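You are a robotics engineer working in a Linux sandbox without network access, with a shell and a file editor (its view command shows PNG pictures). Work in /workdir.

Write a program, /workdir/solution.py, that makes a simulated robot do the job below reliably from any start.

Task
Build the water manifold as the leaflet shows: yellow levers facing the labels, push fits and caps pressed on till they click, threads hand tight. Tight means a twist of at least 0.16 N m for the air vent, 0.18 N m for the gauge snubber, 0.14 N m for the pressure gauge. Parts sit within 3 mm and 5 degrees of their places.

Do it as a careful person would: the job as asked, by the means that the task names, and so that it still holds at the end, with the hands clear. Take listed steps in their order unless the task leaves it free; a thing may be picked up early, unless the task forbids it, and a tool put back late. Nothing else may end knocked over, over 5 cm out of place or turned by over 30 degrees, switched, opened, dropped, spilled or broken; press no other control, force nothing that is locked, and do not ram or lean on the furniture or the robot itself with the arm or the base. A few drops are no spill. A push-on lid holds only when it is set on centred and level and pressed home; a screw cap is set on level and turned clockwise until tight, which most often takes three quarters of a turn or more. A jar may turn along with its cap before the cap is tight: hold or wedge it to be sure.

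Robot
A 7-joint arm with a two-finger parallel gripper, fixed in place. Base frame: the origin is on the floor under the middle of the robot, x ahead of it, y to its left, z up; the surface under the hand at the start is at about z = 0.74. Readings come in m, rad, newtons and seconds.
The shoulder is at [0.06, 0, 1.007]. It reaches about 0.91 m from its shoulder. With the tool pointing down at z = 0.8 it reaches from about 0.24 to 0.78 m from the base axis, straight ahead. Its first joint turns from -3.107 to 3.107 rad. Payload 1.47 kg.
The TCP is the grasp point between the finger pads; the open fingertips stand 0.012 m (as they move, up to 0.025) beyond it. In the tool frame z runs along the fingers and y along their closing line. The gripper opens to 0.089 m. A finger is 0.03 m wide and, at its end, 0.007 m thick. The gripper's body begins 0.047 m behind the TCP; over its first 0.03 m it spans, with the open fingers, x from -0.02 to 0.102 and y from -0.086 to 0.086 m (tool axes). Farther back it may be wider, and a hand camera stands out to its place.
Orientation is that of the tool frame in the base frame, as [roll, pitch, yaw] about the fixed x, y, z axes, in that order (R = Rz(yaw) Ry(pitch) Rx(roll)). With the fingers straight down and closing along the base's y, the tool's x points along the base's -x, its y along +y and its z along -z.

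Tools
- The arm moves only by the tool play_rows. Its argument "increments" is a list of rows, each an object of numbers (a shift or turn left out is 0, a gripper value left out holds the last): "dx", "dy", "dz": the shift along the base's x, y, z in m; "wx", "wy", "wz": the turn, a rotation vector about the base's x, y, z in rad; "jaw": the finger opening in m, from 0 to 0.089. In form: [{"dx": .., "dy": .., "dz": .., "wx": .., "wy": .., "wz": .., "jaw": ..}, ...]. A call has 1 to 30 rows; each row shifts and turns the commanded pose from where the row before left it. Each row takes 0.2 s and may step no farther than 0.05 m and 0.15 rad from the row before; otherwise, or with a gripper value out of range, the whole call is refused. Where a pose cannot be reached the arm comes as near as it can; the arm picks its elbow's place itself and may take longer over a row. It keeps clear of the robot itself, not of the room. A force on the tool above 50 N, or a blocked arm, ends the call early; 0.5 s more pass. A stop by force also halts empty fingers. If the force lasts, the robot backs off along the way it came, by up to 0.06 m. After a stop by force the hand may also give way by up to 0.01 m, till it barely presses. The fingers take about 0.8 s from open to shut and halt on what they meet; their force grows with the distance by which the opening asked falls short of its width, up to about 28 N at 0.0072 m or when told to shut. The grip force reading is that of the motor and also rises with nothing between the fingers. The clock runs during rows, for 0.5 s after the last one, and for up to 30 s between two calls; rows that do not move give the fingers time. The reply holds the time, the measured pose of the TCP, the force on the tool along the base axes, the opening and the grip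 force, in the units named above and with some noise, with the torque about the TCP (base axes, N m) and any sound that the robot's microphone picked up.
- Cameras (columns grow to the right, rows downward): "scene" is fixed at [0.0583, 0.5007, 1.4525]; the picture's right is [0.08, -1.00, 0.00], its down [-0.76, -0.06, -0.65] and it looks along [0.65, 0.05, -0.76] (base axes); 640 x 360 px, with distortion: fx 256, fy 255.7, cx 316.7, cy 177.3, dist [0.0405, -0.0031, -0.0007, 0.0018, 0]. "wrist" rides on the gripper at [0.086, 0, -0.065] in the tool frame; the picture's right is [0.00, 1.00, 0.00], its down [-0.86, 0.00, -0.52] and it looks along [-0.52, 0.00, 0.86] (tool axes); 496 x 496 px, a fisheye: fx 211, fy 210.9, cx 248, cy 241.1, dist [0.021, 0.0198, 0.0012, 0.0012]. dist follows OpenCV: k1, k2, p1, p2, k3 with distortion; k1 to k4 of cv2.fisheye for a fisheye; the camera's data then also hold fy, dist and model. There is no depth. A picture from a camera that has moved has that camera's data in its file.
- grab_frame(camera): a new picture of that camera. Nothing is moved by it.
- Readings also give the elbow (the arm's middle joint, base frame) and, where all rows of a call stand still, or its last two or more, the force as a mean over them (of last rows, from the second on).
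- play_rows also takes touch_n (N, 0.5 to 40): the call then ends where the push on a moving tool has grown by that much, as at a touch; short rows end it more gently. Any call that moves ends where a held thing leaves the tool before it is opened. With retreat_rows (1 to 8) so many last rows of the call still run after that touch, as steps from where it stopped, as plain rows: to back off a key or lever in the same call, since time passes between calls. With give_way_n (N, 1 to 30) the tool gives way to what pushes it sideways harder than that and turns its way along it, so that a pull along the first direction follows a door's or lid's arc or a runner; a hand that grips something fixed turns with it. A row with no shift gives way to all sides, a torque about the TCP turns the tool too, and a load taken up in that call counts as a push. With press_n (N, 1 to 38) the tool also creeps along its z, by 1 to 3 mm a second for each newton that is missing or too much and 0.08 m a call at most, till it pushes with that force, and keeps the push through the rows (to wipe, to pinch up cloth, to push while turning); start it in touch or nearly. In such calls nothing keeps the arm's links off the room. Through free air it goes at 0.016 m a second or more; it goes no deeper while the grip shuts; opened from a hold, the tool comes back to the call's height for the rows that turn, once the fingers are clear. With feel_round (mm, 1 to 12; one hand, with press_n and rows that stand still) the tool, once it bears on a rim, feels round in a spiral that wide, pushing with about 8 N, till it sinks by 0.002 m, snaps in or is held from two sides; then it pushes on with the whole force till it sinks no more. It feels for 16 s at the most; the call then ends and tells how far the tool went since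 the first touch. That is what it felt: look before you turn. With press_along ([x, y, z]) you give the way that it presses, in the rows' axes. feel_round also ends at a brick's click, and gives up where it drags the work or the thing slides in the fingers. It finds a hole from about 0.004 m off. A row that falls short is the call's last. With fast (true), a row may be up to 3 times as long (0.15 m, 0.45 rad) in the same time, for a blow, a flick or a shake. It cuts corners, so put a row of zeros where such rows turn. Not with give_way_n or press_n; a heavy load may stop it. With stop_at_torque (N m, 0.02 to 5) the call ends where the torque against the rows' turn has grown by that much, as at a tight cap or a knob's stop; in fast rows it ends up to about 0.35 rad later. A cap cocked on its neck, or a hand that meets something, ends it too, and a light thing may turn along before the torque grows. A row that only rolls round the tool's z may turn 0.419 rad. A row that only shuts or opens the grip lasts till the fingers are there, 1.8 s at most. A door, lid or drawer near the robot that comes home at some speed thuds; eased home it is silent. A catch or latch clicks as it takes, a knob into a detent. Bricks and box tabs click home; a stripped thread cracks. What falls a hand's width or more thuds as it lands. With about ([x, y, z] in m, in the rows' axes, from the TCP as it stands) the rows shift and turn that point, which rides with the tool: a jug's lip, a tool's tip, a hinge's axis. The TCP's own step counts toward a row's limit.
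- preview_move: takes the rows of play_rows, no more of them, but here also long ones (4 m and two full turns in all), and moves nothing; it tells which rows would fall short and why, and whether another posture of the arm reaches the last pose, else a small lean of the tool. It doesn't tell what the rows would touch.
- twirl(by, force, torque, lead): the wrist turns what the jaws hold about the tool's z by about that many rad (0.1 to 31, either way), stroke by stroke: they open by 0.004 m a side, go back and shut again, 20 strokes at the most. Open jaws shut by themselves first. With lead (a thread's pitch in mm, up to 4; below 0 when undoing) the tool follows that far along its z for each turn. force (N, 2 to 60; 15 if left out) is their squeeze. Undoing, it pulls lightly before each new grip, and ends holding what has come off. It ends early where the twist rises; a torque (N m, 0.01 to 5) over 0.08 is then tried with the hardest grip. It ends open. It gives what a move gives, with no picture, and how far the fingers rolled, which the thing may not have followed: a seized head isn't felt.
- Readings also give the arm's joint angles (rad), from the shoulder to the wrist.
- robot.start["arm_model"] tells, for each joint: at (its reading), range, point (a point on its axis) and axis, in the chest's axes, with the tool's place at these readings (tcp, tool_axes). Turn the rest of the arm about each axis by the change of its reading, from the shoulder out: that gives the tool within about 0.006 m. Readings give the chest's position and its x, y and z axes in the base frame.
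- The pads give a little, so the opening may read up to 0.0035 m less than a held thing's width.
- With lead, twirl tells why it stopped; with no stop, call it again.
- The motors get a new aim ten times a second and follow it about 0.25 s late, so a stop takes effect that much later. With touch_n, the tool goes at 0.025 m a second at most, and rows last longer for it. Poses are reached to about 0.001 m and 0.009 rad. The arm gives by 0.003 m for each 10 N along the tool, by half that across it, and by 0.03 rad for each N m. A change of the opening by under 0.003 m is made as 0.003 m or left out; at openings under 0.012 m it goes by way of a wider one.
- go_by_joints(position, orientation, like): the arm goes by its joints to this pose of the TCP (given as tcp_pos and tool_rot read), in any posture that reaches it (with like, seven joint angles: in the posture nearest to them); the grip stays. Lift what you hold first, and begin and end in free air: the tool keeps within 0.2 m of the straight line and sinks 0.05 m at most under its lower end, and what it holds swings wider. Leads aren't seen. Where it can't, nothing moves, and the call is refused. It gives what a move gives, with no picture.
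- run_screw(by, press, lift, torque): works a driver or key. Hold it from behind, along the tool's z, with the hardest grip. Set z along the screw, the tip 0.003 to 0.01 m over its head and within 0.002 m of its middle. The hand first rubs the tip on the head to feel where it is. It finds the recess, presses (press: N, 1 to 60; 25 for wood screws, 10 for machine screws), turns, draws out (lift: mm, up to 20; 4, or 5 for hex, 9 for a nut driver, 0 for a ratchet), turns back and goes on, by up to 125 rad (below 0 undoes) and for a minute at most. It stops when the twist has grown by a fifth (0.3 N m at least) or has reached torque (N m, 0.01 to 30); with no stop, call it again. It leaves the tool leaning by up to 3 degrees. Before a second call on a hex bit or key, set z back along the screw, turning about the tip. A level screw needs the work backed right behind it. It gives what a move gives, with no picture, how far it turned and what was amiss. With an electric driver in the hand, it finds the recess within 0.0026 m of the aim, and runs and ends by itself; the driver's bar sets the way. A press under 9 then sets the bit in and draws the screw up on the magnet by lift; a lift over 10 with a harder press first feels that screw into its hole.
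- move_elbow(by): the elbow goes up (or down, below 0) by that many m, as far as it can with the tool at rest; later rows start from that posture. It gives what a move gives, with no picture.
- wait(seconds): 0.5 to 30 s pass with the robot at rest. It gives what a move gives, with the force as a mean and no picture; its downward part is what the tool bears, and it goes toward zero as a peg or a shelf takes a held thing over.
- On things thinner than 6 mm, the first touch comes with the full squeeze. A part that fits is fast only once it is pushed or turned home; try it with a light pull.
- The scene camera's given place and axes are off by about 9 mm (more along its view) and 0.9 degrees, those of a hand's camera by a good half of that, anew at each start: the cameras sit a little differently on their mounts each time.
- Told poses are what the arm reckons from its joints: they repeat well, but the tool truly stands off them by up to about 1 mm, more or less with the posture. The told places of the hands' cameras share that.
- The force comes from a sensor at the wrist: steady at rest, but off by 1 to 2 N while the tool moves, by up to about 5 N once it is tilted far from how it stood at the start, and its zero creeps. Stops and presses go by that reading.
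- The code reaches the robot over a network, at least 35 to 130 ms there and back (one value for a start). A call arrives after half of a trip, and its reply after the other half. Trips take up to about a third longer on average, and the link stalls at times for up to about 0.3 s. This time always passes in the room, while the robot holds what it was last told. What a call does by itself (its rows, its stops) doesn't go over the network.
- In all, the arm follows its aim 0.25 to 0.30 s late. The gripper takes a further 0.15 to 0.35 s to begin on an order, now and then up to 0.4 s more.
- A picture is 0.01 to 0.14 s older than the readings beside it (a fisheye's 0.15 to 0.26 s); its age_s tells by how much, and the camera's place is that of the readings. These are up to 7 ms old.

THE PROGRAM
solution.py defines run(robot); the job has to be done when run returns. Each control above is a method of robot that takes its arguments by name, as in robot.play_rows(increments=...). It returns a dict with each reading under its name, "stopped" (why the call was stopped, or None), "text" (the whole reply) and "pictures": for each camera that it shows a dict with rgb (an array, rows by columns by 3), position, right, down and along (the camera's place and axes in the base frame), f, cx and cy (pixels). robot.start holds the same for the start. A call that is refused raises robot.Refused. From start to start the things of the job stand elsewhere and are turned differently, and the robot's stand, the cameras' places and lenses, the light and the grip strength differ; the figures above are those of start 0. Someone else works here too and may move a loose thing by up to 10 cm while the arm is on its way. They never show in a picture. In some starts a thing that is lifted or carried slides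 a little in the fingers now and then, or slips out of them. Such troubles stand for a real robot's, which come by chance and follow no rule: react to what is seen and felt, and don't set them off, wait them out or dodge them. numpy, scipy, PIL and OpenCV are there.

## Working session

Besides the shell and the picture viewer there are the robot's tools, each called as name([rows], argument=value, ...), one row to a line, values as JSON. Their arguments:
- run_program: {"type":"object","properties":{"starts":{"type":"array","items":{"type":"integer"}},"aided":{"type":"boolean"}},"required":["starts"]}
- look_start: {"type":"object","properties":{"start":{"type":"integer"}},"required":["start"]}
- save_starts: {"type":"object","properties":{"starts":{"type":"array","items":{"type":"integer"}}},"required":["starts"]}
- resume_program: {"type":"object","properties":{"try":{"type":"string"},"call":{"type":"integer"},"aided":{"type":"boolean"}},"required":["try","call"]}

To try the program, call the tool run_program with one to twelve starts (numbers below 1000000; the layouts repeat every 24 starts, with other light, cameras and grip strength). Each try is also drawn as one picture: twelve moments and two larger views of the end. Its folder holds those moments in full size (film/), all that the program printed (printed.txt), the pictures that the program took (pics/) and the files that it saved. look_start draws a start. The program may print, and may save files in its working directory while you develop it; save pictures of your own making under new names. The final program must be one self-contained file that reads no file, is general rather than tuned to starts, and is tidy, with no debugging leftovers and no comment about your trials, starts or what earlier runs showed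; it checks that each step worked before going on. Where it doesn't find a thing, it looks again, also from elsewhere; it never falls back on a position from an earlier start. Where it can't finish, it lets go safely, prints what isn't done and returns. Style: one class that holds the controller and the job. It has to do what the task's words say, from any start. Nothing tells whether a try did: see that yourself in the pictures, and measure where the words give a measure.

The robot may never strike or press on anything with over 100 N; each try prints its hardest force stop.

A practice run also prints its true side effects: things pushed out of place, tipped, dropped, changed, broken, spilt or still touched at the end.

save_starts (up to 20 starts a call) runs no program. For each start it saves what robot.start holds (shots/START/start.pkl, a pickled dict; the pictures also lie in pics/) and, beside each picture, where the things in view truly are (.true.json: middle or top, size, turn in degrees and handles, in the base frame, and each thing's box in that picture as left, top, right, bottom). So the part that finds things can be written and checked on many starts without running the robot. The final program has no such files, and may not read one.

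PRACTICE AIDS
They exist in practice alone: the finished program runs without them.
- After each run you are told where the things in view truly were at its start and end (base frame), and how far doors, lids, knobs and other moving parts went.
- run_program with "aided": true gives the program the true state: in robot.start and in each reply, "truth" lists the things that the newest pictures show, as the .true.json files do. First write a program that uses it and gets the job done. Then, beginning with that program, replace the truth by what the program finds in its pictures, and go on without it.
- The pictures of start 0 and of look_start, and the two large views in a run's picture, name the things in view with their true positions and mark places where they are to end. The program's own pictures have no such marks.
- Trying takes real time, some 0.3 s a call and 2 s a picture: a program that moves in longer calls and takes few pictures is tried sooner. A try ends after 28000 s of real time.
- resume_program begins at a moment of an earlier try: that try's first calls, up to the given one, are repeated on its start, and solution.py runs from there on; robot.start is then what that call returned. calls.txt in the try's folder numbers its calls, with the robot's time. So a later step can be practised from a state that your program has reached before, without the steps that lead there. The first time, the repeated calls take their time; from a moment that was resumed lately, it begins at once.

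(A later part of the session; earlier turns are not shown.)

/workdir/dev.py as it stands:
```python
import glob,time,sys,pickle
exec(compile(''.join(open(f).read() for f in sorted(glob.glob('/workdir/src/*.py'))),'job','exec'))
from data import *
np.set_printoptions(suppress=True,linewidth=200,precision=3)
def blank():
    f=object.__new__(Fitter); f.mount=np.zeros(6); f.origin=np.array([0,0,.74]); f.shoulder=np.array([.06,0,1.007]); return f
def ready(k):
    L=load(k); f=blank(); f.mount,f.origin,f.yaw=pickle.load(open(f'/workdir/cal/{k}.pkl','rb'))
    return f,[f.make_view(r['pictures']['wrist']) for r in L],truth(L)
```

```bash
cd /workdir && cat src/e_move.py src/f_see.py
```

```text
    # ---- Moving ----

    def measured(self):
        return np.array(self.reply["tcp_pos"]), Rotation.from_euler("xyz", self.reply["tool_rot"]).as_matrix()

    def load(self):
        """The force on the tool since it was last tared."""
        return np.array(self.reply["ft_force"]) - self.tare

    def note(self, reply):
        self.reply = reply
        self.clicked |= any(line.startswith("heard") and ("snap" in line or "click" in line)
                            for line in reply["text"].splitlines())
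        if self.held and self.jaw == 0 and reply["finger_gap"] < self.held.grip.width - 5 * MM:
            name, self.held = self.held.part.name, None
            raise Lost(f"the {name} isn't between the fingers")

    def play(self, steps, jaw=None, **options):
        """Run through steps, each a pose or a finger gap; return whether a touch or a twist ended them."""
        for first in range(0, len(steps), 30):
            rows, start = [], self.pos
            for step in steps[first:first + 30]:
                if np.isscalar(step):
                    rows.append({"jaw": float(step)})
                    continue
                shift, twist = np.round(step[0] - self.pos, 4), np.round(rotation_vector(step[1] @ self.rot.T), 4)
                self.pos, self.rot = self.pos + shift, rotation(twist) @ self.rot
                rows.append(dict(zip(("dx", "dy", "dz", "wx", "wy", "wz"), map(float, [*shift, *twist]))))
            if jaw is not None and first == 0:
                rows[0]["jaw"] = float(jaw)
            self.jaw = [self.jaw, *(row["jaw"] for row in rows if "jaw" in row)][-1]
            self.reply = self.robot.play_rows(increments=rows, **options)
            text, (pos, rot) = self.reply["text"], self.measured()
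            if self.reply["stopped"] and "row's line" in text:
                way = unit(self.pos - start)
                self.pos = start + way * (way @ (pos - start))
            elif self.reply["stopped"] or "press_n" in options or "now the measured" in text or "short" in text:
                self.pos, self.rot = pos, rot
            self.note(self.reply)
            if self.reply["stopped"] and not options:
                raise Trouble(f"the arm was stopped: {self.reply['stopped']}")
            if self.reply["stopped"]:
                return True
        return False

    def line(self, pos, rot=None, step=0.04):
        """The poses on the straight way from the commanded pose to another."""
        twist = np.zeros(3) if rot is None else rotation_vector(rot @ self.rot.T)
        count = int(max(np.linalg.norm(pos - self.pos) / step, np.linalg.norm(twist) / 0.13)) + 1
        return [(self.pos + share * (pos - self.pos), rotation(share * twist) @ self.rot)
                for share in np.arange(1, count + 1) / count]

    def shift(self, by, **options):
        return self.play(self.line(self.pos + by), **options)

    def settle(self, pos, offset=np.zeros(3)):
        """Bring a point of the tool exactly over a place."""
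        for _ in range(4):
            tcp, rot = self.measured()
            error = (pos - tcp - rot @ offset) * [1, 1, 0]
            if np.linalg.norm(error) < 0.55 * MM:
                break
            self.shift(0.7 * error)

    def postures(self, pos, rot):
        """Joint angles with the elbow up for tool poses, and whether each pose is in easy reach."""
        arm, azimuth = self.arm, self.polar(pos)[1]
        angles = np.tile([0, 0.3, 0, 1.5, 0, 1.2, 0], (len(pos), 1))
        angles[:, 0], angles[:, 6] = azimuth, wrap(azimuth - hand_heading(rot))
        for _ in range(20):
            frame, origin, points, axes = np.eye(3)[None], np.zeros((len(pos), 3)), [], []
            for point, axis, angle in zip(arm.points, arm.axes, (angles - arm.at).T):
                points.append(origin + frame @ point)
                frame = frame @ rotation(np.outer(angle, axis))
                origin = points[-1] - frame @ point
                axes.append(frame @ axis)
            tcp, axes = origin + frame @ arm.tcp, np.array(axes)
            error = np.c_[pos - tcp, 0.3 * rotation_vector(rot @ (frame @ arm.rot).transpose(0, 2, 1))]
            slopes = np.dstack([np.cross(axes, tcp - np.array(points)), 0.3 * axes]).transpose(1, 0, 2)
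            slopes[:, 2] = 0
            change = slopes @ np.linalg.solve(slopes.transpose(0, 2, 1) @ slopes + 3e-4 * np.eye(6), error[..., None])
            angles = np.clip(angles + np.clip(change[..., 0], -0.4, 0.4), *arm.limits.T)
        return angles, (np.linalg.norm(error, axis=1) < 0.5 * MM) & (self.polar(pos)[0] > 0.2)

    def polar(self, pos):
        """The distance and direction of places from the shoulder, seen from above."""
        x, y, _ = (pos - self.shoulder).T
        return np.hypot(x, y), np.arctan2(y, x)

    def obstacles(self, *others):
        """The posts of all that stands on the bench, leaving out some parts."""
        parts = [part for part in self.loose + self.fitted if not any(part is other for other in others)]
        return np.vstack([self.fixtures, self.clutter, *map(posts_of, parts)])

    def clear_height(self, pos, rot, jaw):
        """The lowest height of the TCP at which the hand, and what it holds, passes over everything."""
        if self.held:
            width = self.held.grip.width
            points = np.vstack([hand_points(width, width),
                                self.held.offset + part_points(self.held.part.name) @ self.held.twist.T])
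        else:
            points = hand_points(jaw, jaw)
        points = pos + points @ rot.T
        return pos[2] + max(lift_needed(points, self.obstacles()), self.origin[2] + 0.072 - points[:, 2].min())

    def route(self, pos, rot, jaw, hub=None):
        """Poses that rise, swing over the obstacles and come down at a goal, if need be by way of a hub's radius."""
        def describe(pos, rot):
            radius, azimuth = self.polar(pos)
            heading = hand_heading(rot)
            return np.r_[radius, azimuth, wrap(heading - azimuth), rotation_vector(turn(-heading) @ rot @ hand(0.0, 0.0).T)]

        def pose(radius, azimuth, heading, *tilt):
            return (self.shoulder + radius * turn(azimuth)[:, 0],
                    turn(azimuth + heading) @ rotation(np.array(tilt)) @ hand(0.0, 0.0))

        stops = [describe(self.pos, self.rot), describe(pos, rot)]
        stops[1:1] = [np.r_[hub, stop[1:]] for stop in stops if hub]
        poses = []
        for start, end in itertools.pairwise(stops):
            change = end - start
            count = int(max(np.hypot(change[0], change[1] * max(start[0], end[0])) / 0.036,
                            np.linalg.norm([change[1] + change[2], *change[3:]]) / 0.135)) + 1
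            poses += [pose(*(start + change * k / count)) for k in range(bool(poses), count + 1)]
        needed = np.array([self.clear_height(*pose, jaw) for pose in poses])
        needed = np.max([needed, np.r_[needed[1:], pos[2]], np.r_[self.pos[2], needed[:-1]]], 0)
        heights = np.minimum(np.maximum.accumulate(needed), np.maximum.accumulate(needed[::-1])[::-1])
        order = np.arange(len(poses))
        heights = (heights - 0.03 * abs(order[:, None] - order)).max(1)

        def upright(pos, rot, start, end):
            return [(np.r_[pos[:2], z], rot) for z in np.linspace(start, end, int(abs(end - start) / 0.04) + 2)[1:]]

        return (upright(self.pos, self.rot, self.pos[2], heights[0])
                + [(np.r_[place[:2], z], way) for (place, way), z in zip(poses, heights)]
                + [(np.r_[pos[:2], heights[-1]], rot)] + upright(pos, rot, heights[-1], pos[2]))

    def travel(self, pos, rot, jaw=None):
        """Go to a pose over all obstacles; the fingers take a new gap once they are up."""
        self.straighten()
        for hub in (None, 0.5):
            poses = self.route(pos, rot, self.jaw if jaw is None else max(jaw, self.jaw), hub)
            angles, reached = self.postures(*map(np.array, zip(*poses)))
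            if reached[np.argmax(reached):].all():
                break
        if jaw is not None and jaw != self.jaw:
            risen = next(k for k, (a, b) in enumerate(itertools.pairwise(poses)) if b[0][2] < a[0][2] + 1e-6)
            if poses[risen][0][2] > self.pos[2] + 2 * MM:
                self.play(poses[:risen + 1])
            poses = poses[risen + 1:]
        self.play(poses, jaw)
        for _ in range(2):
            tcp, tool = self.measured()
            if np.linalg.norm(tcp - pos) < 2 * MM and np.linalg.norm(rotation_vector(tool @ rot.T)) < 0.014:
                return
            self.pos, self.rot = tcp, tool
            self.play(self.line(pos, rot))
        if np.linalg.norm(self.measured()[0] - pos) > 4 * MM:
            raise Trouble("the arm doesn't get to its goal")

    def straighten(self):
        """Bring the arm back to its elbow-up posture if it has drifted from it."""
        if abs(self.reply["joint angles"][2]) > 0.9:
            azimuth = self.polar(self.pos)[1]
            pos, rot = self.shoulder + 0.45 * turn(azimuth)[:, 0] + 0.05 * UP, hand(azimuth, 0.0)
            self.play(self.route(pos, rot, self.jaw))
            self.note(self.robot.go_by_joints(
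                position=pos.tolist(), orientation=Rotation.from_matrix(rot).as_euler("xyz").tolist(),
                like=self.postures(pos[None], rot[None])[0][0].tolist()))
            self.pos, self.rot = pos, rot

    def ease(self):
        """Take the load off the tool."""
        self.play(self.line(*self.measured()))
        for _ in range(4):
            if np.linalg.norm(self.load()) < 4:
                break
            self.shift(MM * self.load() * [0.15, 0.15, 0.5])

    def let_go(self):
        width, self.held = self.reply["finger_gap"], None
        self.play([min(WIDE, width + SLACK)])


    # ---- Cameras ----

    def look(self):
        self.note(self.robot.wait(seconds=0.5))
        return self.make_view(self.robot.grab_frame(camera="wrist")["pictures"]["wrist"])

    def look_from(self, along, across, height, heading=0, lean=28):
        """Take a picture from about a place in the manifold's frame."""
        eye = self.on_bench([along, across, height])
        radius, azimuth = self.polar(eye)
        for share, other in itertools.product((0, 0.15, 0.3, 0.6, 1), (lean, 25, 38, 12, 0)):
            rot = hand(self.yaw + (90 + heading) * DEG, other * DEG)
            pos = eye + share * (0.55 - radius) * turn(azimuth)[:, 0] - rot @ CAMERA
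            pos[2] = max(pos[2], self.clear_height(pos, rot, WIDE))
            if self.postures(pos[None], rot[None])[1][0]:
                break
        self.travel(pos, rot, WIDE)
        return self.look()

    def make_view(self, picture):
        rows, columns = np.indices(picture["rgb"].shape[:2])
        clear = np.ones(rows.shape, bool)
        if picture["model"] == "fisheye":
            aside = abs(columns - picture["cx"])
            clear = (np.hypot(aside, rows - picture["cy"]) < 232) & (rows < 365) & ((rows < 272) | (aside < 50))
        view = Record(lens=picture, eye=np.array(picture["position"]), mask=clear.astype(np.float32),
                      axes=np.array([picture["right"], picture["down"], picture["along"]]),
                      tones=tones(picture["rgb"]), edges=edge_tensor(picture["rgb"]))
        view.told = view.eye, view.axes
        if picture["model"] == "fisheye":
            view.eye, view.axes = self.remounted(view, self.mount)
        return view

    @staticmethod
    def remounted(view, mount):
        """A wrist view's eye and axes, given the error of the camera's mount."""
        eye, axes = view.told
        return eye + mount[:3] @ axes, rotation(mount[3:]) @ axes

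    def bench_grid(self, step, height=0.0, area=BENCH):
        """A level grid of points over the bench, with its rows along the manifold."""
        along, across = np.meshgrid(np.arange(*area[:2], step), np.arange(*area[2:], step))
        return self.on_bench(np.dstack([along, across, np.full_like(along, height)]))

    def on_bench(self, points):
        """From the manifold's frame to the base frame."""
        return self.origin + np.asarray(points) @ turn(self.yaw).T

    def match_views(self, views):
        """Spots of the bench seen in two views: both views' numbers and both pixels."""
        step, patch, slack = 1.1 * MM, 8, 12
        grid = self.bench_grid(step, 3 * MM)
        flats = []
        for view in views:
            pixels = project(view, grid)
            flat = sample(view.tones[..., 0], pixels)
            clear = (sample(view.mask, pixels) > 0.99) & (np.linalg.norm(grid - view.eye, axis=2) < 0.42)
            clear = cv2.erode(clear.astype(np.uint8), np.ones((2 * (patch + slack) + 1,) * 2), borderValue=0)
            flats.append((blur(flat, 0.7) - blur(flat, 5), clear))
        matches = []
        for (i, (first, clear_i)), (j, (second, clear_j)) in itertools.combinations(enumerate(flats), 2):
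            corners = cv2.goodFeaturesToTrack(first, 150, 0.002, 9, mask=clear_i & clear_j, blockSize=7)
            for x, y in [] if corners is None else corners[:, 0].astype(int):
                a, b = patch, patch + slack
                offset = peak_offset(cv2.matchTemplate(second[y - b:y + b + 1, x - b:x + b + 1],
                                                       first[y - a:y + a + 1, x - a:x + a + 1], cv2.TM_CCOEFF_NORMED))
                if offset is not None:
                    twin = grid[y, x] + turn(self.yaw)[:, :2] @ offset * step
                    matches.append([i, j, *project(views[i], grid[y, x]), *project(views[j], twin)])
        return np.array(matches).reshape(-1, 6)

    def calibrate(self, views):
        """Find how the wrist camera truly sits: rays to the same spot have to meet, most of them on the bench."""
        def misfit(mount, softness, weight):
            eyes, axes = map(np.array, zip(*(self.remounted(view, mount) for view in views)))
            a, b = np.einsum("ni,nij->nj", rays[0], axes[first]), np.einsum("ni,nij->nj", rays[1], axes[second])
            normal, base = np.cross(a, b), eyes[second] - eyes[first]
            size = np.linalg.norm(normal, axis=1)
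            s, t = ((np.cross(base, ray) * normal).sum(1) / size**2 for ray in (b, a))
            apart, height = (base * normal).sum(1) / size, eyes[first, 2] + a[:, 2] * s - self.origin[2]
            miss = np.r_[apart, weight * height * size] / np.tile(np.hypot(s, t), 2) * views[0].lens["f"] / softness
            return np.r_[np.sign(miss) * np.sqrt(np.log1p(miss**2)), mount / np.repeat([0.005, 0.01], 3)]

        for weight in (0.0, 0.5):
            matches = self.match_views(views)
            if len(matches) < 100:
                raise Trouble("the views of the bench don't match")
            first, second = matches[:, :2].T.astype(int)
            rays = [fisheye_rays(views[0].lens, matches[:, k:k + 2]) for k in (2, 4)]
            for softness in (1.5, 0.5):
                self.mount = least_squares(misfit, self.mount, args=(softness, weight), x_scale=MM, max_nfev=12).x
            for view in views:
                view.eye, view.axes = self.remounted(view, self.mount)

    # ---- Finding the manifold ----

    def spot_manifold(self, view):
        """Roughly place the manifold by its copper pipe and its red and blue clamps."""
        step = 5 * MM
        x, y = np.meshgrid(*[np.arange(-1.0, 1.0, step)] * 2)
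        grid = np.dstack([x + self.shoulder[0], y + self.shoulder[1], np.full_like(x, self.origin[2] + 0.042)])
        pixels = project(view, grid)
        colour = sample(view.tones[..., 1:] - np.median(view.tones[view.mask > 0], 0)[1:], pixels)
        in_reach = (abs(np.hypot(x, y) - 0.62) < 0.27) & (sample(view.mask, pixels) > 0.99)
        in_reach &= unit(grid - view.eye) @ view.axes[2] > 0.45
        offsets = np.dstack(np.meshgrid(*[np.arange(-37, 38) * step] * 2))
        best = (0.0, None, None)
        for yaw in np.arange(0, 360, 5) * DEG:
            facing = in_reach & (abs(wrap(yaw + np.pi / 2 - np.arctan2(y, x))) < 70 * DEG)
            if not facing.any():
                continue
            along, across = np.moveaxis(offsets @ turn(yaw)[:2, :2], -1, 0)
            pattern = np.zeros((*along.shape, 2), np.float32)
            pattern[(abs(across) < 0.014) & (abs(along) < 0.17)] = 0.35, -0.25
            for middle, tint in CLAMPS:
                pattern[(abs(along - middle) < 0.007) & (abs(across) < 0.017)] = tint
            window = ((abs(across) < 0.035) & (abs(along) < 0.175)).astype(np.float32)
            pattern = blur(pattern, 0.8)
            pattern = (pattern - pattern[window > 0].mean(0)) * window[..., None]
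            match = sum(cv2.filter2D(colour[..., k], -1, pattern[..., k]) for k in (0, 1))
            spread = (cv2.filter2D((colour**2).sum(2), -1, window)
                      - (cv2.filter2D(colour, -1, window) ** 2).sum(2) / window.sum())
            score = facing * match / np.linalg.norm(pattern) / np.sqrt(spread + 0.002 * window.sum())
            if score.max() > best[0]:
                best = score.max(), grid.reshape(-1, 3)[score.argmax(), :2], yaw
        return best

    def fit_manifold(self, views):
        """Place the manifold exactly by the outlines of its stubs and ports."""
        def moves(points):
            axes = turn(self.yaw)
            return span * axes[:, 0], span * axes[:, 1], span * np.cross(UP, points - self.origin) / COLD_PORT

        for span in (8 * MM, 3 * MM, 1 * MM):
            sights = []
            for along, drums in [(u, STUB) for u in STUBS] + [(u, PORT) for u in (HOT_PORT, COLD_PORT)]:
                foot = self.on_bench([along, 0, 0])
                for view in sorted(views, key=lambda v: np.linalg.norm(v.eye - foot))[:6]:
                    points, tangents = drum_outline(drums, view.eye - foot)
                    sights.append((view, points + foot, tangents))
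            shares, strength = fit_outline(sights, moves, 2)
            along, across, twist = span * shares
            self.origin, self.yaw = self.on_bench([along, across, 0]), self.yaw + twist / COLD_PORT
        return strength

    def find_manifold(self):
        """Find the manifold from above, first where the scene camera suggests, and return that view."""
        guesses = [self.spot_manifold(self.make_view(self.robot.start["pictures"]["scene"]))[1:]]
        guesses += [(self.shoulder[:2] + 0.6 * turn(azimuth)[:2, 0], azimuth - np.pi / 2)
                    for azimuth in np.array([45, 0, 90, -45, -90]) * DEG]
        for place, yaw in guesses:
            if place is not None:
                self.origin[:2], self.yaw = place, yaw
                view = self.look_from(0, -0.08, 0.42, 0)
                score, place, yaw = self.spot_manifold(view)
                if score > 0.58:
                    self.origin[:2], self.yaw = place, yaw
                    return view
        raise Trouble("the manifold isn't to be seen")

    def manifold_posts(self):
        posts = [(x, 0, 14.5 * MM, 52 * MM) for x in np.linspace(-0.175, 0.175, 36)]
        posts += [(x, y, 7 * MM, 55 * MM) for x, _ in CLAMPS for y in MM * np.array([-11, 0, 11, 18])]
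        posts += [(x, y, 8 * MM, 12 * MM) for x in np.linspace(-0.193, 0.193, 33) for y in (-0.031, 0.031)]
        posts += [(x, y, 8 * MM, 12 * MM) for x in (-0.193, 0.193) for y in (-0.016, 0, 0.016)]
        posts += [(x, 0, *STUB[1, ::2]) for x in STUBS] + [(x, 0, *PORT[1, ::2]) for x in (HOT_PORT, COLD_PORT)]
        posts = np.array(posts)
        x, y, top = self.on_bench(posts[:, [0, 1, 3]]).T
        return np.c_[x, y, posts[:, 2], top]

    def rack_posts(self):
        """The rack, by the row of risers that stand in it."""
        feet = np.array([part.pos[:2] for part in self.loose if "riser" in part.name])
        if len(feet) < 2:
            return np.zeros((0, 4))
        middle = feet.mean(0)
        way = np.linalg.svd(feet - middle)[2][0]
        ends = (feet - middle) @ way
        return np.array([[*(middle + way * x + way[::-1] * [y, -y]), 9 * MM, self.origin[2] + 0.031]
                         for x in np.linspace(ends.min() - 0.018, ends.max() + 0.018, 22) for y in (-0.012, 0.012)])
```

```bash
cd /workdir && cat src/g_parts.py src/h_plan.py
```

```text
    # ---- Finding the parts ----

    @staticmethod
    def glance(view, grid):
        """The pixels of a grid of points in a view, and which of them it sees from well above."""
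        pixels = project(view, grid)
        return pixels, (sample(view.mask, pixels) > 0.99) & (unit(view.eye - grid)[..., 2] > 0.6)

    def tints_at(self, views, grid):
        """The tints that most of the views show at a grid of points."""
        pixels, valid = zip(*(self.glance(view, grid) for view in views))
        return median_where(np.array([sample(v.tones, p) for v, p in zip(views, pixels)]), np.array(valid)) - self.wood

    def slants_at(self, views, grid):
        """The mean direction of the edges that the views show at a level grid, as a doubled angle's vector."""
        total, count = 0.0, 0.5
        for view in views:
            pixels, valid = self.glance(view, grid)
            xx, xy, yy = np.moveaxis(edge_tensor(sample(view.lens["rgb"], pixels)), -1, 0)
            total, count = total + np.array([xx - yy, xy]) * valid / (xx + yy + 0.001), count + valid
        return (total / count).astype(np.float32)

    def map_bench(self, views):
        """Find the wood's tint, the bench's extent and what covers it."""
        self.wood = 0.0
        self.wood = np.median(self.tints_at(views, self.bench_grid(0.01, area=(-0.3, 0.3, -0.28, 0.06))), (0, 1))
        tints = blur(self.tints_at(views, self.bench_grid(CELL, 5 * MM)), 0.7)
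        bare = ((abs(tints[..., 1]) < 0.1) & (abs(tints[..., 2] + 0.05) < 0.15)).astype(np.uint8)
        bare = cv2.morphologyEx(bare, cv2.MORPH_OPEN, np.ones((5, 5)))
        _, labels, stats, _ = cv2.connectedComponentsWithStats(bare)
        bare = (labels == 1 + stats[1:, cv2.CC_STAT_AREA].argmax()).astype(np.uint8)
        top = cv2.fillConvexPoly(np.zeros_like(bare), cv2.convexHull(cv2.findNonZero(bare)), 1)
        self.chart = Record(grey=tints[..., 2] > 0.1, inland=CELL * cv2.distanceTransform(top, cv2.DIST_L2, 5),
                            covered=CELL * cv2.distanceTransform(1 - bare, cv2.DIST_L2, 5))

    def map_clutter(self):
        """Make posts of the leaflet and the other things on the bench that aren't part of the job."""
        grid = self.bench_grid(CELL)
        known = np.vstack([self.fixtures] + [posts_of(part) for part in self.loose])
        apart = (np.linalg.norm(grid[..., None, :2] - known[:, :2], axis=-1) - known[:, 2]).min(-1) > 16 * MM
        clutter = (self.chart.grey & apart & (self.chart.inland > 10 * MM)).astype(np.uint8)
        clutter = cv2.morphologyEx(clutter, cv2.MORPH_CLOSE, np.ones((7, 7)))
        _, labels, stats, _ = cv2.connectedComponentsWithStats(clutter)
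        clutter = (clutter > 0) & (stats[labels, cv2.CC_STAT_AREA] > (0.03 / CELL) ** 2)
        behind = (grid - self.origin) @ turn(self.yaw)[:, 1] > 0.04
        tops = np.clip(np.cumsum(clutter & behind, 0) * CELL / np.tan(LEAFLET_LEAN) + 0.02, 0.045, 0.28)
        posts = np.dstack([grid[..., :2], np.full_like(tops, 2.5 * CELL), grid[..., 2] + tops])
        self.clutter = posts[::3, ::3][clutter[::3, ::3]]

    def likely_places(self, name, layers):
        """Where on the bench a kind's rim and tints show best, the likeliest first."""
        kind = KINDS[name]
        x, y = np.meshgrid(*[np.arange(-18, 19) * CELL / 2] * 2)
        radius = np.hypot(x, y) + 1e-9
        ring = np.exp(-((radius - kind.rim[0]) / (CELL / 2)) ** 2)
        score = np.maximum(0.02, sum(cv2.filter2D(slant, -1, ring / ring.sum() * weight / radius**2) for slant, weight
                                     in zip(layers(self.slants_at, kind.foot + kind.rim[1]), (x * x - y * y, 2 * x * y))))
        for inner, outer, height, tint in kind.tints:
            zone = (radius >= inner) & (radius <= outer)
            match = resemblance(layers(self.tints_at, kind.foot + height), tint)
            score *= abs(cv2.filter2D(match, -1, zone / zone.sum())) ** (1 / len(kind.tints))
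        peaks = (score == cv2.dilate(score, np.ones((11, 11)))) & (cv2.resize(self.chart.covered, score.shape[::-1]) < 0.033)
        return self.bench_grid(CELL / 2, kind.foot)[peaks][np.argsort(-score[peaks])]

    def likeness(self, part, views):
        """How well the tints at a part's place agree with its kind, from 0 to 1."""
        matches = []
        for inner, outer, height, tint in KINDS[part.name].tints:
            points = np.array([circle(radius, height, along, 16)[0] for radius in np.linspace(inner, outer, 3)
                               for along in (BAR_HOLES if part.name == "label bar" else [0.0])])
            points = part.pos + points @ part.rot.T
            matches.append(max(resemblance(self.tints_at([view], points), tint).mean() for view in views))
        return np.prod(matches) ** (1 / len(matches))

    @staticmethod
    def nearest(views, part, count=5):
        """The views that show a part best."""
        views = [view for view in views if sample(view.mask, project(view, part.pos)[None, None])[0, 0] > 0.99]
        return sorted(views, key=lambda view: np.linalg.norm(view.eye - part.pos))[:count]

    @staticmethod
    def adjust(part, views, shifts=(), turns=(), lever=False):
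        """Lay a part's outline on the edges in the views, and return how strong they are there.

        shifts holds vectors as long as the part may move either way, turns holds rotation vectors.
        """
        pivot = part.pos + part.rot[:, 2] * KINDS[part.name].height / 2
        amounts, strength = fit_outline(
            [part_outline(part, view, lever) for view in views],
            lambda points: [*shifts, *(np.cross(axis, points - pivot) for axis in turns)])
        twist = rotation(amounts[len(shifts):] @ np.reshape(turns, (-1, 3)))
        part.pos = pivot + twist @ (part.pos - pivot) + amounts[:len(shifts)] @ np.reshape(shifts, (-1, 3))
        part.rot = twist @ part.rot
        return strength

    def face(self, part, views):
        """Turn a valve to where its yellow lever shows, and the bar to where its holes and labels show."""
        yaws = np.arange(0, 360, 3) * DEG

        def tints(points):
            return self.tints_at(views, part.pos + np.array([MM * np.array(points) @ turn(yaw).T for yaw in yaws]))

        if part.name == "valve":
            lever = tints([(x, -20.5, z) for x in (-4, -2, 0, 2, 4) for z in (44, 50, 56)])
            part.rot = turn(yaws[resemblance(lever, YELLOW).mean(1).argmax()])
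            for span in (10 * DEG, 3 * DEG):
                self.adjust(part, views, turns=[span * UP], lever=True)
        elif part.name == "label bar":
            holes = resemblance(tints([(x, y, 14) for x in BAR_HOLES / MM for y in (-4, 0, 4)]), HOLE)
            white = resemblance(tints([(x, y, 14) for x in (-75, -25, 25, 75) for y in (-8, 0, 8)]), WHITE)
            part.rot = turn(yaws[(holes.mean(1) * white.mean(1)).argmax()])
            self.adjust(part, views, turns=[3 * DEG * UP])
            yaws = heading_of(part.rot) + np.array([0, np.pi])
            labels = tints([(x, y, 14) for x in (-100, -50, 50, 100) for y in (-15, -14, -13, 13, 14, 15)])
            redness = labels[..., 1] - labels[..., 2]
            part.rot = turn(yaws[(redness[:, :12].sum(1) - redness[:, 12:].sum(1)).argmax()])

    def locate(self, part, views, span):
        """Place a standing part exactly, within span of where it is thought to be; return how sure that is."""
        views = self.nearest(views, part)
        if not views:
            return 0.0
        turns = [span / 0.1 * UP] * (part.name == "label bar")
        strength = self.adjust(part, views, span * np.eye(3)[:2], turns)
        return strength * self.likeness(part, views)

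    def find_parts(self, views, wanted):
        """The standing parts in the views, at most as many of each kind as are wanted."""
        @functools.cache
        def layers(measure, height):
            return measure(views, self.bench_grid(CELL / 2, height))

        candidates = []
        for name, count in wanted.items():
            for pos in self.likely_places(name, layers)[:7 if name == "label bar" else count + 3] if count else []:
                part = Record(name=name, pos=pos, rot=np.eye(3))
                if name == "label bar":
                    self.face(part, views)
                part.sureness = self.locate(part, views, 3 * MM)
                candidates.append(part)
        parts = []
        for part in sorted(candidates, key=lambda candidate: -candidate.sureness):
            if (part.sureness > SURE and sum(other.name == part.name for other in parts) < wanted[part.name]
                    and (abs((part.pos - self.origin) @ turn(self.yaw))[:2] > PLATE).any()
                    and all(gap_between(posts_of(part), posts_of(other)) > -4 * MM for other in parts)):
                parts.append(part)
                if part.name == "valve":
                    self.face(part, self.nearest(views, part))
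        return parts

    # ---- Planning ----

    def seated(self, seat):
        """A part as it stands when it is home."""
        return Record(name=seat.name, pos=self.on_bench([seat.along, 0, seat.home]), rot=turn(self.yaw))

    def room(self, part, posts, grip, headings):
        """For each heading, the millimetres of room round the hand that holds a part; below zero if out of reach."""
        width, rots = grip.width, hand(headings, grip.lean)
        tcp = tcp_at(part, grip, rots)
        posts = posts[np.linalg.norm(posts[:, :2] - part.pos[:2], axis=1) + posts[:, 2] > KINDS[part.name].width / 2 + MM]
        if part.name == "valve" and not grip.flat:
            posts = np.vstack([posts, posts_of(part)[-3:]])
        room = np.full(len(headings), -1.0)
        free = np.flatnonzero((abs(np.sin(headings - heading_of(part.rot))) < 0.01) | (not grip.flat))
        room[free] = clearance(tcp[free, None] + hand_points(width, width + SLACK) @ rots[free].transpose(0, 2, 1), posts)
        free = np.flatnonzero(room > 0)
        if len(free):
            reached = self.postures(np.vstack([tcp[free], tcp[free] + 0.07 * UP]), np.vstack([rots[free]] * 2))[1]
            room[free[~reached.reshape(2, -1).all(0)]] = -1
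        return room / MM

    def within_grasp(self, part, posts, room=TIGHT):
        return any(self.room(part, posts, grip, heading_of(part.rot) + HEADINGS).max() >= room
                   for grip in KINDS[part.name].grips)

    def plan(self, part, goal, posts, sweep=False):
        """The cheapest way to take a part to a goal, or None; with sweep there must be room to screw it on."""
        def cost_of(room):
            return np.where(room < TIGHT, np.inf, 20 / np.clip(room, TIGHT, 10) - 2)

        headings, goal_headings, best = heading_of(part.rot) + HEADINGS, heading_of(goal.rot) + HEADINGS, None
        askew, goal_askew = (abs(wrap(angles - self.polar(thing.pos)[1]))
                             for angles, thing in ((headings, part), (goal_headings, goal)))
        for grip in KINDS[part.name].grips:
            if best and best.cost < grip.cost + 1:
                break
            if grip.flat and goal.pos[2] > self.origin[2] + 0.02:
                continue
            pick_cost = cost_of(self.room(part, posts, grip, headings)) + 0.5 * askew + grip.cost
            if np.isinf(pick_cost.min()):
                continue
            goal_room = self.room(goal, posts, grip, goal_headings)
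            for strides, stride_cost in ((16, 0.0), (12, 1.0), (8, 3.0), (5, 6.0)) if sweep else ((0, 0.0),):
                goal_cost = cost_of(np.min([np.roll(goal_room, k) for k in range(strides + 1)], 0))
                costs = pick_cost[:, None] + goal_cost + np.roll(goal_askew, strides // 2) + stride_cost
                if part.name in ("valve", "label bar"):
                    costs[~np.eye(len(HEADINGS), dtype=bool)] = np.inf
                i, j = np.unravel_index(costs.argmin(), costs.shape)
                if costs[i, j] < (best.cost if best else np.inf):
                    best = Record(part=part, grip=grip, heading=headings[i], pos=goal.pos, cost=costs[i, j],
                                  rot=turn(goal_headings[j] - headings[i]) @ part.rot, stroke=strides * HEADINGS[1])
        return best

    def plan_fit(self, part, seat, posts):
        if seat.name != "label bar":
            return self.plan(part, self.seated(seat), posts, sweep=seat.twist > 0)
        goal, grip, ways = self.seated(seat), KINDS[seat.name].grips[0], []
        sides, rolls = np.array([0, np.pi]), np.arange(0, 11) * DEG
        for side, room in zip(sides, self.room(part, posts, grip, heading_of(part.rot) + sides)):
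            rots = rotation(np.outer(rolls, goal.rot[:, 0])) @ hand(self.yaw + side, grip.lean)
            high, low = (rolls[self.postures(tcp_at(goal, grip, rots) + rise * UP, rots)[1]]
                         for rise in (seat.entry - seat.home + 0.012, 0.01))
            if room >= TIGHT and len(high) and len(low):
                high, low = (rotation(angles[0] * goal.rot[:, 0]) @ goal.rot for angles in (high, low))
                ways.append(Record(part=part, grip=grip, heading=heading_of(part.rot) + side, pos=goal.pos,
                                   rot=high, low_rot=low, cost=np.arccos(high[2, 2]) / DEG + 20 / room))
        return min(ways, key=lambda way: way.cost, default=None)

    def free_spots(self, part):
        """Places on the bench with much room round them and in easy reach, the best first."""
        grid = self.bench_grid(CELL)[::4, ::4][self.chart.inland[::4, ::4] > 0.035]
        posts = self.obstacles(part)
        length = np.linspace(-0.11, 0.11, 9) if part.name == "label bar" else [0.0]
        gaps = np.min([np.linalg.norm(grid[:, None, :2] + along * turn(self.yaw)[:2, 0] - posts[:, :2], axis=2)
                       for along in length], 0) - posts[:, 2] - KINDS[part.name].width / 2
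        room = (gaps - 0.4 * np.maximum(posts[:, 3] - self.origin[2] - 0.04, 0)).min(1)
        along, across, _ = ((grid - self.origin) @ turn(self.yaw)).T
        score = (np.minimum(room, 0.04) - 0.2 * np.maximum(abs(self.polar(grid)[0] - 0.52) - 0.08, 0)
                 - 0.3 * np.maximum(across + 0.13, 0) - 0.02 * np.linalg.norm(grid - part.pos, axis=1))
        score[(gaps.min(1) < 0.008) | (abs(along) + max(length) > 0.3)] = -1
        spots = []
        while len(spots) < 8 and score.max() > -1:
            spots.append(grid[score.argmax()])
            score[np.linalg.norm(grid - spots[-1], axis=1) < 0.03] = -1
        return spots

    def plan_aside(self, part):
        """A way to move a part to a free spot from which it can be fitted later, or None."""
        posts, seat = self.obstacles(part), self.open_seats(part.name)[0]
        if self.within_grasp(part, posts):
            for pos, yaw in itertools.product(self.free_spots(part), (0, 60, -60) if part.name == "valve" else (0,)):
                spot = Record(name=part.name, pos=pos, rot=turn(self.yaw + yaw * DEG))
                way = self.plan(part, spot, posts)
                if way and self.plan_fit(spot, seat, self.obstacles_at(seat, part)):
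                    return way
        return None

    def plan_down(self):
        """A free spot on which to stand the part in the hand."""
        part, grip, posts = self.held.part, self.held.grip, self.obstacles()
        for pos, yaw in itertools.product(self.free_spots(part), np.array([0, 60, -60, 120, -120, 180]) * DEG):
            spot = Record(name=part.name, pos=pos, rot=turn(self.yaw + yaw))
            if self.room(spot, posts, grip, hand_heading(spot.rot @ self.held.twist.T)[None])[0] > TIGHT:
                return spot
        raise Trouble(f"there is no room to put the {part.name} down")

    def open_seats(self, name):
        return [seat for seat in SEATS[len(self.fitted):] if seat.name == name]

    def obstacles_at(self, seat, part):
        """The posts that will stand when it is a seat's turn, leaving out the part meant for it."""
        coming = SEATS[len(self.fitted):SEATS.index(seat)]
        used = [other for other in self.loose if any(other.name == earlier.name for earlier in coming)]
        return np.vstack([self.obstacles(part, *used), *(posts_of(self.seated(earlier)) for earlier in coming)])

    def next_move(self, seat):
        """The way to fit a part on the seat, or else to move one aside first; and whether it is the former."""
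        for part in self.loose:
            if not self.within_grasp(part, self.obstacles_at(self.open_seats(part.name)[-1], part), TIGHT + 1):
                way = part.name == seat.name and self.plan_fit(part, seat, self.obstacles(part))
                if way:
                    return way, True
                if way := self.plan_aside(part):
                    return way, False
        parts = [part for part in self.loose if part.name == seat.name]
        ways = [way for part in parts if (way := self.plan_fit(part, seat, self.obstacles(part)))]
        if ways:
            return min(ways, key=lambda way: way.cost), True
        for part in parts:
            if way := self.plan_aside(part):
                return way, False
        for count, part in itertools.product((1, 2, 3), parts):
            near = [other for other in self.loose if other is not part and "riser" not in other.name
                    and gap_between(posts_of(other), posts_of(part)) < 0.09]
            for group in itertools.combinations(near, count):
                if self.within_grasp(part, self.obstacles(part, *group)):
                    for other in group:
                        if way := self.plan_aside(other):
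                            return way, False
        raise Lost(f"there is no {seat.name} within grasp")
```

```bash
cd /workdir && cat src/i_job.py devlog.py build.sh ed.py rl.py
```

```text
    # ---- Handling parts ----

    def in_hand(self):
        """The held part, placed by the tool's measured pose."""
        tcp, rot = self.measured()
        part = self.held.part
        part.pos, part.rot = tcp + rot @ self.held.offset, rot @ self.held.twist
        return part

    def hold(self, part, grip):
        """Note how a part sits between the closed fingers."""
        tcp, rot = self.measured()
        offset, twist = (part.pos - tcp) @ rot, rot.T @ part.rot
        offset[1] = -(twist @ grip.centre)[1]
        self.held = Record(part=part, grip=grip, offset=offset, twist=twist)

    def tool_for(self, pos, rot):
        """The tool's pose that gives the held part a pose."""
        tool = rot @ self.held.twist.T
        return pos - tool @ self.held.offset, tool

    def pick(self, way):
        """Look at a part once more from above, and take it."""
        part, grip, rot = way.part, way.grip, hand(way.heading, way.grip.lean)
        pos = tcp_at(part, grip, rot)
        self.travel(np.r_[pos[:2], max(pos[2] + 0.05, self.clear_height(pos, rot, WIDE))], rot, WIDE)
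        if self.locate(part, [self.look()], 5 * MM) < SURE:
            raise Lost(f"the {part.name} isn't where it was")
        if part.name == "label bar":
            rot = hand(way.heading + np.arcsin(np.sin(heading_of(part.rot) - way.heading) * np.cos(heading_of(part.rot) - way.heading)), grip.lean)
        pos, gap = tcp_at(part, grip, rot), grip.width + SLACK
        above = np.r_[pos[:2], min(self.pos[2], self.clear_height(pos, rot, gap) - 0.01)]
        self.play(self.line(above, rot) + [gap], gap)
        self.settle(pos)
        if self.shift((pos[2] - self.measured()[0][2]) * UP, touch_n=5) and self.measured()[0][2] > pos[2] + 3 * MM:
            raise Lost(f"the hand met something on its way to the {part.name}")
        self.play([0.0])
        if abs(self.reply["finger_gap"] - grip.width) > 3.5 * MM:
            raise Lost(f"the fingers didn't get the {part.name}")
        self.loose = [other for other in self.loose if other is not part]
        self.hold(part, grip)
        self.play(self.line(self.pos + 0.028 * UP, step=0.01))

    def check_hold(self):
        """See how the part sits in the fingers now; it may have slid or turned."""
        view, part, (_, rot) = self.look(), self.in_hand(), self.measured()
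        self.tare = np.array(self.reply["ft_force"])
        strength = 0
        if part.name == "valve" and not self.held.grip.flat:
            for span in (12 * DEG, 3 * DEG):
                self.adjust(part, [view], turns=[span * part.rot[:, 2]], lever=True)
        self.hold(part, self.held.grip)
        return strength

    def bring(self, pos, rot):
        """Carry the held part to just above a place, and line it up there."""
        self.travel(*self.tool_for(pos + 0.012 * UP, rot))
        self.check_hold()
        self.play(self.line(*self.tool_for(pos + 0.005 * UP, rot)))
        self.settle(pos, self.held.offset)

    def lower(self, height):
        """Lower the held part till it touches or its foot is at a height; return how far above that it is."""
        self.shift((height - self.in_hand().pos[2]) * UP, touch_n=4)
        return self.in_hand().pos[2] - height

    def put_down(self, spot):
        self.bring(spot.pos + 0.005 * UP, spot.rot)
        if self.lower(spot.pos[2] - 8 * MM) > 14 * MM:
            raise Lost("the spot isn't free")
        self.ease()
        part = self.in_hand()
        part.pos[2], part.rot = spot.pos[2], turn(heading_of(part.rot))
        self.let_go()
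        self.loose.append(part)

    # ---- Fitting ----

    def enter(self, seat, way):
        """Start the held part on its seat, feeling for the way in if it lands on the rim."""
        mouth = self.on_bench([seat.along, 0, seat.entry])
        self.bring(mouth, way.rot)
        self.clicked = False
        depth = min(seat.entry - seat.home, 0.022)
        if self.lower(mouth[2] - depth) > depth - 3 * MM and not self.clicked:
            self.play([(self.pos, self.rot)] * 2, press_n=9, feel_round=4, press_along=[0, 0, -1])
            self.pos[2] -= max(0.0, self.load()[2]) * 0.7 * MM
            if self.in_hand().pos[2] > mouth[2] - 2 * MM and not self.clicked:
                raise Trouble(f"the {seat.name} doesn't go on")

    def press(self, depth):
        """Push straight down in steps, till a click, the full force, or depth is passed."""
        floor = self.measured()[0][2] - depth
        for _ in range(25):
            load = self.load()
            if self.clicked or load[2] > PUSH or self.measured()[0][2] < floor:
                break
            self.shift(np.r_[np.clip(0.15 * load[:2], -1, 1), -np.clip((PUSH - load[2]) / 6, 1.5, 4)] * MM)
        self.ease()

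    def press_from_above(self, seat, rise):
        """Push a part home with the fingertips on its top; it stands rise above its home."""
        part = self.seated(seat)
        top = part.pos + (KINDS[seat.name].height + rise) * UP
        gap = {"valve": 14 * MM, "label bar": 22 * MM}.get(seat.name, 0.0)
        posts = self.obstacles()
        posts = posts[np.linalg.norm(posts[:, :2] - top[:2], axis=1) > 0.01]
        for lean, heading in itertools.product(np.array([25, 38, 12]) * DEG, np.array([90, 75, 105, 60, 120]) * DEG):
            rot = hand(self.yaw + heading, lean)
            pos = top - rot @ [-14 * MM, 0, fingertip(gap)]
            if (self.postures(pos[None] + 0.02 * UP, rot[None])[1][0]
                    and clearance((pos + hand_points(gap, gap) @ rot.T)[None], posts)[0] > TIGHT * MM):
                break
        else:
            raise Trouble(f"the top of the {seat.name} is out of reach")
        self.fitted.append(Record(name=part.name, pos=part.pos + rise * UP, rot=part.rot))
        try:
            self.travel(pos + 0.012 * UP, rot, gap)
        finally:
            self.fitted.pop()
        self.settle(pos)
        self.tare, self.clicked = np.array(self.reply["ft_force"]), False
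        self.shift(-(0.018 + rise) * UP, touch_n=5)
        self.press(self.measured()[0][2] - pos[2] + rise + 8 * MM)
        self.shift(0.02 * UP)

    def screw_on(self, seat, stroke):
        """Turn the held part clockwise, stroke by stroke, till it is hand tight."""
        def swing(start, end):
            angles = np.linspace(start, end, int(abs(end - start) / 0.13) + 2)[1:]
            sinks = THREAD_LEAD * (done + np.maximum(angles, start)) / (2 * np.pi)
            return [(centre + turn(-angle) @ (pos - centre) - sink * UP, turn(-angle) @ rot)
                    for angle, sink in zip(angles, sinks)]

        centre, held, (pos, rot) = self.in_hand().pos, self.held, self.measured()
        idle, done, angle, patience = self.reply["wrist_torque"][2], 0.0, 0.0, 0
        while done + angle < MOST_TURNS * 2 * np.pi:
            if angle > stroke - 2 * DEG:
                self.held = None
                self.play([held.grip.width + SLACK, *swing(angle, 0.0), 0.0])
                self.held, done, angle = held, done + angle, 0.0
            if patience:
                self.play(swing(angle, angle + 3 * DEG))
                angle, patience = angle + 3 * DEG, patience - 1
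            else:
                patience = 6 * self.play(swing(angle, stroke), stop_at_torque=0.2)
                angle = wrap(hand_heading(rot) - hand_heading(self.rot))
            twist = self.reply["wrist_torque"][2] - idle
            if twist > seat.twist + SPARE_TWIST:
                return done + angle
            if twist > 0.16:
                patience = 4
        raise Trouble(f"the {seat.name} doesn't get tight")

    def slide_on(self, seat, way):
        """Lower the bar along the risers till the palm is just above them."""
        self.play(self.line(*self.tool_for(way.pos + 0.011 * UP, way.low_rot), step=0.005), touch_n=6)
        self.ease()

    def inspect(self, seat):
        """The part on a seat as it is seen from the front, or None."""
        part = self.seated(seat)
        self.fitted.append(Record(name=part.name, pos=part.pos + 0.01 * UP, rot=part.rot))
        try:
            view = self.look_from(seat.along, -0.10, seat.home + KINDS[seat.name].height + 0.12, 0)
        finally:
            self.fitted.pop()
        for span in (12 * MM, 3 * MM):
            part.sureness = self.adjust(part, [view], [span * UP, 2 * MM * part.rot[:, 0]])
        if part.name == "valve":
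            for span in (15 * DEG, 3 * DEG):
                self.adjust(part, [view], turns=[span * UP], lever=True)
        return part if part.sureness > SURE else None

    def install(self, seat, way):
        self.enter(seat, way)
        if seat.twist:
            self.screw_on(seat, way.stroke)
            self.ease()
        elif seat.name == "label bar":
            self.slide_on(seat, way)
        else:
            self.press(self.in_hand().pos[2] - way.pos[2] + 4 * MM)
        self.let_go()
        clicked = self.clicked
        part = self.inspect(seat)
        if not part:
            raise Lost(f"the {seat.name} isn't on its seat")
        if not seat.twist and not clicked:
            self.press_from_above(seat, max(0.0, part.pos[2] - way.pos[2]))
            self.inspect(seat)
        self.fitted.append(self.seated(seat))

    # ---- The job ----

    def take_stock(self, views=()):
        """Look over the bench for the parts that are still to be fitted, from other places too if one is missing."""
        wanted, views = {name: len(self.open_seats(name)) for name in KINDS}, list(views)
        for aside, turned in ((0.0, 0), (0.04, -35)):
            views += [self.look_from(x + aside, y + aside, z, heading + turned * np.sign(heading or 1), lean)
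                      for x, y, z, heading, lean in SURVEY[::-1 if turned else 1]]
            if not self.chart:
                self.calibrate(views)
                if self.fit_manifold(views) < SURE:
                    raise Trouble("the manifold's stubs aren't to be seen")
                self.map_bench(views)
            self.loose = self.find_parts(views, wanted)
            if len(self.loose) == sum(wanted.values()):
                break

    def recover(self):
        """Get clear after a mishap, stand down what is in the hand, and look at the bench anew."""
        if self.held:
            self.ease()
            self.shift(0.03 * UP, touch_n=12)
            self.put_down(self.plan_down())
        else:
            self.let_go()
            self.shift(0.08 * UP, touch_n=15)
        self.take_stock()

    def fit(self, seat):
        for _ in range(ATTEMPTS):
            try:
                for _ in range(6):
                    way, fits = self.next_move(seat)
                    self.pick(way)
                    if fits:
                        return self.install(seat, way)
                    self.put_down(way)
            except Trouble as trouble:
                print(f"Trying again: {trouble}.")
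                self.recover()
        raise Trouble(f"the {seat.name} couldn't be fitted")

    def run(self):
        try:
            self.take_stock([self.find_manifold()])
            self.fixtures = np.vstack([self.manifold_posts(), self.rack_posts()])
            self.map_clutter()
            for seat in SEATS:
                self.fit(seat)
            print("The manifold is built.")
        except Trouble as trouble:
            print(f"Stopped: {trouble}. Not done: {', '.join(seat.name for seat in SEATS[len(self.fitted):])}.")
        self.look_from(0, -0.16, 0.34, 0)


def run(robot):
    Fitter(robot).run()


# ======== development only ========
import pickle as _pk, time as _tm, traceback as _tb
ATTEMPTS = 1
_F = open('trace.txt', 'w', buffering=1); _PICS = []; _N = [0]
np.set_printoptions(suppress=True, linewidth=250, precision=1)
_SKIP = ('t','mean force','stops so far','tcp_pos','tool_rot','ft_force','wrist_torque','finger_gap','gripper_force','joint angles','elbow','chest position','chest axes',"joints allow a turn about the tool's z of")
def _B(s, p): return (p - s.origin) @ turn(s.yaw) * 1e3
def _L(s, *a): print('%d %.0f' % (_N[0], s.reply['t']), *a, file=_F)
def _P(s, p): return '%s %s yaw %.1f tilt %.1f' % (p.name, _B(s, p.pos), wrap(heading_of(p.rot) - s.yaw) / DEG, np.arccos(min(1, p.rot[2, 2])) / DEG)
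class _Rb:
    def __init__(s, robot): s.r = robot; s.start = robot.start; s.Refused = robot.Refused; s.f = None
    def __getattr__(s, n):
        def call(**k):
            r = getattr(s.r, n)(**k); _N[0] += 1; f = s.f
            if n == 'grab_frame':
                p = dict(r['pictures'][k['camera']]); p['rgb'] = cv2.imencode('.png', p['rgb'])[1]
                with open('pics.pkl', 'ab') as o: _pk.dump(dict(n=_N[0], pic=p, truth=r.get('truth'), reply={a: b for a, b in f.reply.items() if a != 'truth'}, held=f.held, mount=f.mount, origin=f.origin, yaw=f.yaw, wood=f.wood), o)
                if f.held and r.get('truth'):
                    q = f.in_hand(); mid = q.pos + q.rot @ [0, -.0045 * (q.name == 'valve'), KINDS[q.name].height / 2]
                    t = min(r['truth'], key=lambda t: np.linalg.norm(np.array(t.get('centre', [9, 9, 9])) - mid))
                    if np.linalg.norm(t['centre'] - mid) < .03: _L(f, 'TRUE', t['name'], 'off', (t['centre'] - mid) @ turn(hand_heading(f.rot)) * 1e3, 'yaw %.1f' % (wrap(t['yaw'] * DEG - heading_of(q.rot)) / DEG), 'tilt', t['tilt'])
            elif n != 'wait' or 'heard' in r['text']:
                t = np.array(r['tcp_pos']); R = Rotation.from_euler('xyz', r['tool_rot']).as_matrix()
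                ex = [l[:260] for l in r['text'].split('\n') if l.split(':')[0] not in _SKIP]
                print('    %d %.1f' % (_N[0], r['t']), len(k.get('increments', ())), {a: b for a, b in k.items() if a not in ('increments', 'position', 'orientation', 'like')} or '',
                      ('foot %s' % _B(f, t + R @ f.held.offset)) if f.held else 'tcp %s' % _B(f, t), 'e', (t - f.pos) * 1e3, 'F', r['ft_force'] - f.tare, 'T', r['wrist_torque'][2], 'g %.1f' % (r['finger_gap'] * 1e3), 'j3 %.1f' % r['joint angles'][2], ex or '', file=_F)
            return r
        return call
def _wrap(name, before=None, after=None):
    raw = Fitter.__dict__[name]; fn = getattr(Fitter, name)
    def w(s, *a, **k):
        st = before(s, *a) if before else None
        try: r = fn(s, *a, **k)
        except Trouble as e:
            if not hasattr(e, 'told'): e.told = 1; _L(s, 'TROUBLE in', name, e)
            raise
        if after: after(s, r, st, *a)
        return r
    setattr(Fitter, name, w)
def _hold(s): p = s.in_hand(); return p.pos.copy(), p.rot.copy()
def _hold2(s, r, st):
    p = s.in_hand(); R = s.measured()[1]; w = rotation_vector(p.rot @ st[1].T); m = p.rot[:, 2] - st[1][:, 2]; d = p.pos - st[0]; fw = np.cross(UP, R[:, 1])
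    _L(s, 'HOLD', p.name, 'str %s foot fw %.1f up %.1f tilt %.1f yaw %.1f' % (r and round(r, 2), d @ fw * 1e3, d[2] * 1e3, w @ R[:, 1] / DEG, w[2] / DEG))
def _stock(s, r, st, *a):
    _L(s, 'STOCK', len(s.loose), 'origin', (s.origin * 1e3), 'yaw %.2f' % (s.yaw / DEG), 'mount', s.mount * 1e3)
    for p in s.loose: _L(s, '  ', _P(s, p), '%.2f' % p.sureness)
def _loc(s, r, st, p, v, span):
    if len(v) == 1: _L(s, 'LOCATE', p.name, '%.2f' % r, _B(s, p.pos) - _B(s, st))
_wrap('check_hold', _hold, _hold2)
_wrap('take_stock', None, _stock)
_wrap('locate', lambda s, p, *a: p.pos.copy(), _loc)
_wrap('next_move', None, lambda s, r, st, seat: _L(s, 'MOVE', 'fit' if r[1] else 'aside', _P(s, r[0].part), '>', _B(s, r[0].pos), 'lean %.0f h %.0f ahead %.0f flat %d head %.0f cost %.1f' % (r[0].grip.lean / DEG, r[0].grip.height * 1e3, r[0].grip.ahead * 1e3, r[0].grip.flat, wrap(r[0].heading - s.yaw - np.pi / 2) / DEG, r[0].cost)))
_wrap('inspect', None, lambda s, r, st, seat: _L(s, 'INSPECT', r and (_P(s, r), 'rise %.1f' % ((r.pos[2] - s.origin[2] - seat.home) * 1e3), '%.2f' % r.sureness), 'clicked', s.clicked))
_wrap('screw_on', None, lambda s, r, st, *a: _L(s, 'SCREWED', r))
for _n in ('pick', 'enter', 'press', 'press_from_above', 'put_down', 'recover', 'slide_on', 'install', 'fit'):
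    if _n in Fitter.__dict__: _wrap(_n, lambda s, *a, n=_n: n in ('install', 'fit') or _L(s, n))
_fit, _ts = Fitter.fit, Fitter.take_stock
def _fit2(s, seat):
    try: _fit(s, seat)
    except Trouble: s.fitted.append(s.seated(seat)); s.loose = [p for p in s.loose if s.open_seats(p.name)]
Fitter.fit = _fit2
Fitter.take_stock = lambda s, v=(): v and _ts(s, v)
def run(robot):
    rb = _Rb(robot); f = rb.f = Fitter(rb); t0 = _tm.time()
    try: f.run()
    except Exception: print(_tb.format_exc()[-700:]); _F.write(_tb.format_exc())
    print('real %.0f s' % (_tm.time() - t0))
cd /workdir; cat src/*.py > solution.py; [ "$1" = final ] || cat devlog.py >> solution.py; python3 -m py_compile solution.py; wc -l solution.py
def sub(f,a,b,n=1):
    f='/workdir/'+(f if '.' in f else 'src/'+f+'.py')
    s=open(f).read(); assert s.count(a)>=1,(f,a); open(f,'w').write(s.replace(a,b) if n==0 else s.replace(a,b,n))
def method(f,name,new):
    import re
    f='/workdir/src/'+f+'.py'; s=open(f).read()
    m=re.search(r'(    @\w+\n)?    def '+name+r'\(.*?\n(?=\n    (def |@|# )|\n\n|\Z)',s,re.S); assert m,name
    s=s[:m.start()]+new.strip('\n')+'\n'+s[m.end():] if new else s[:m.start()]+s[m.end()+1:]
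    open(f,'w').write(s)
# loads the pictures of a run
from dev import *
import cv2
def pics(run):
    L=[]
    with open(f'/workdir/runs/{run}/pics.pkl','rb') as o:
        while 1:
            try: r=pickle.load(o)
            except EOFError: break
            r['pic']['rgb']=cv2.imdecode(r['pic']['rgb'],1); L.append(r)
    return L
def state(r,last=None):
    f=blank(); s=last or r; f.mount,f.origin,f.yaw,f.wood=s['mount'],s['origin'],s['yaw'],s['wood']; f.reply=r['reply']; f.held=r['held']
    return f,f.make_view(r['pic'])
def draw(view,sets,box=None,z=3):
    im=view.lens['rgb'][...,::-1].copy(); im=cv2.resize(im,None,fx=z,fy=z,interpolation=cv2.INTER_CUBIC)
    for pts,col in sets:
        for x,y in project(view,pts): cv2.circle(im,(int((x+.5)*z),int((y+.5)*z)),1,col,-1)
    if box: x0,y0,x1,y1=box; im=im[y0*z:y1*z,x0*z:x1*z]
    return im
def tile(ims,n,out='/workdir/v/a.png'):
    while len(ims)%n: ims.append(ims[0]*0)
    cv2.imwrite(out,np.vstack([np.hstack(ims[i:i+n]) for i in range(0,len(ims),n)]))
```

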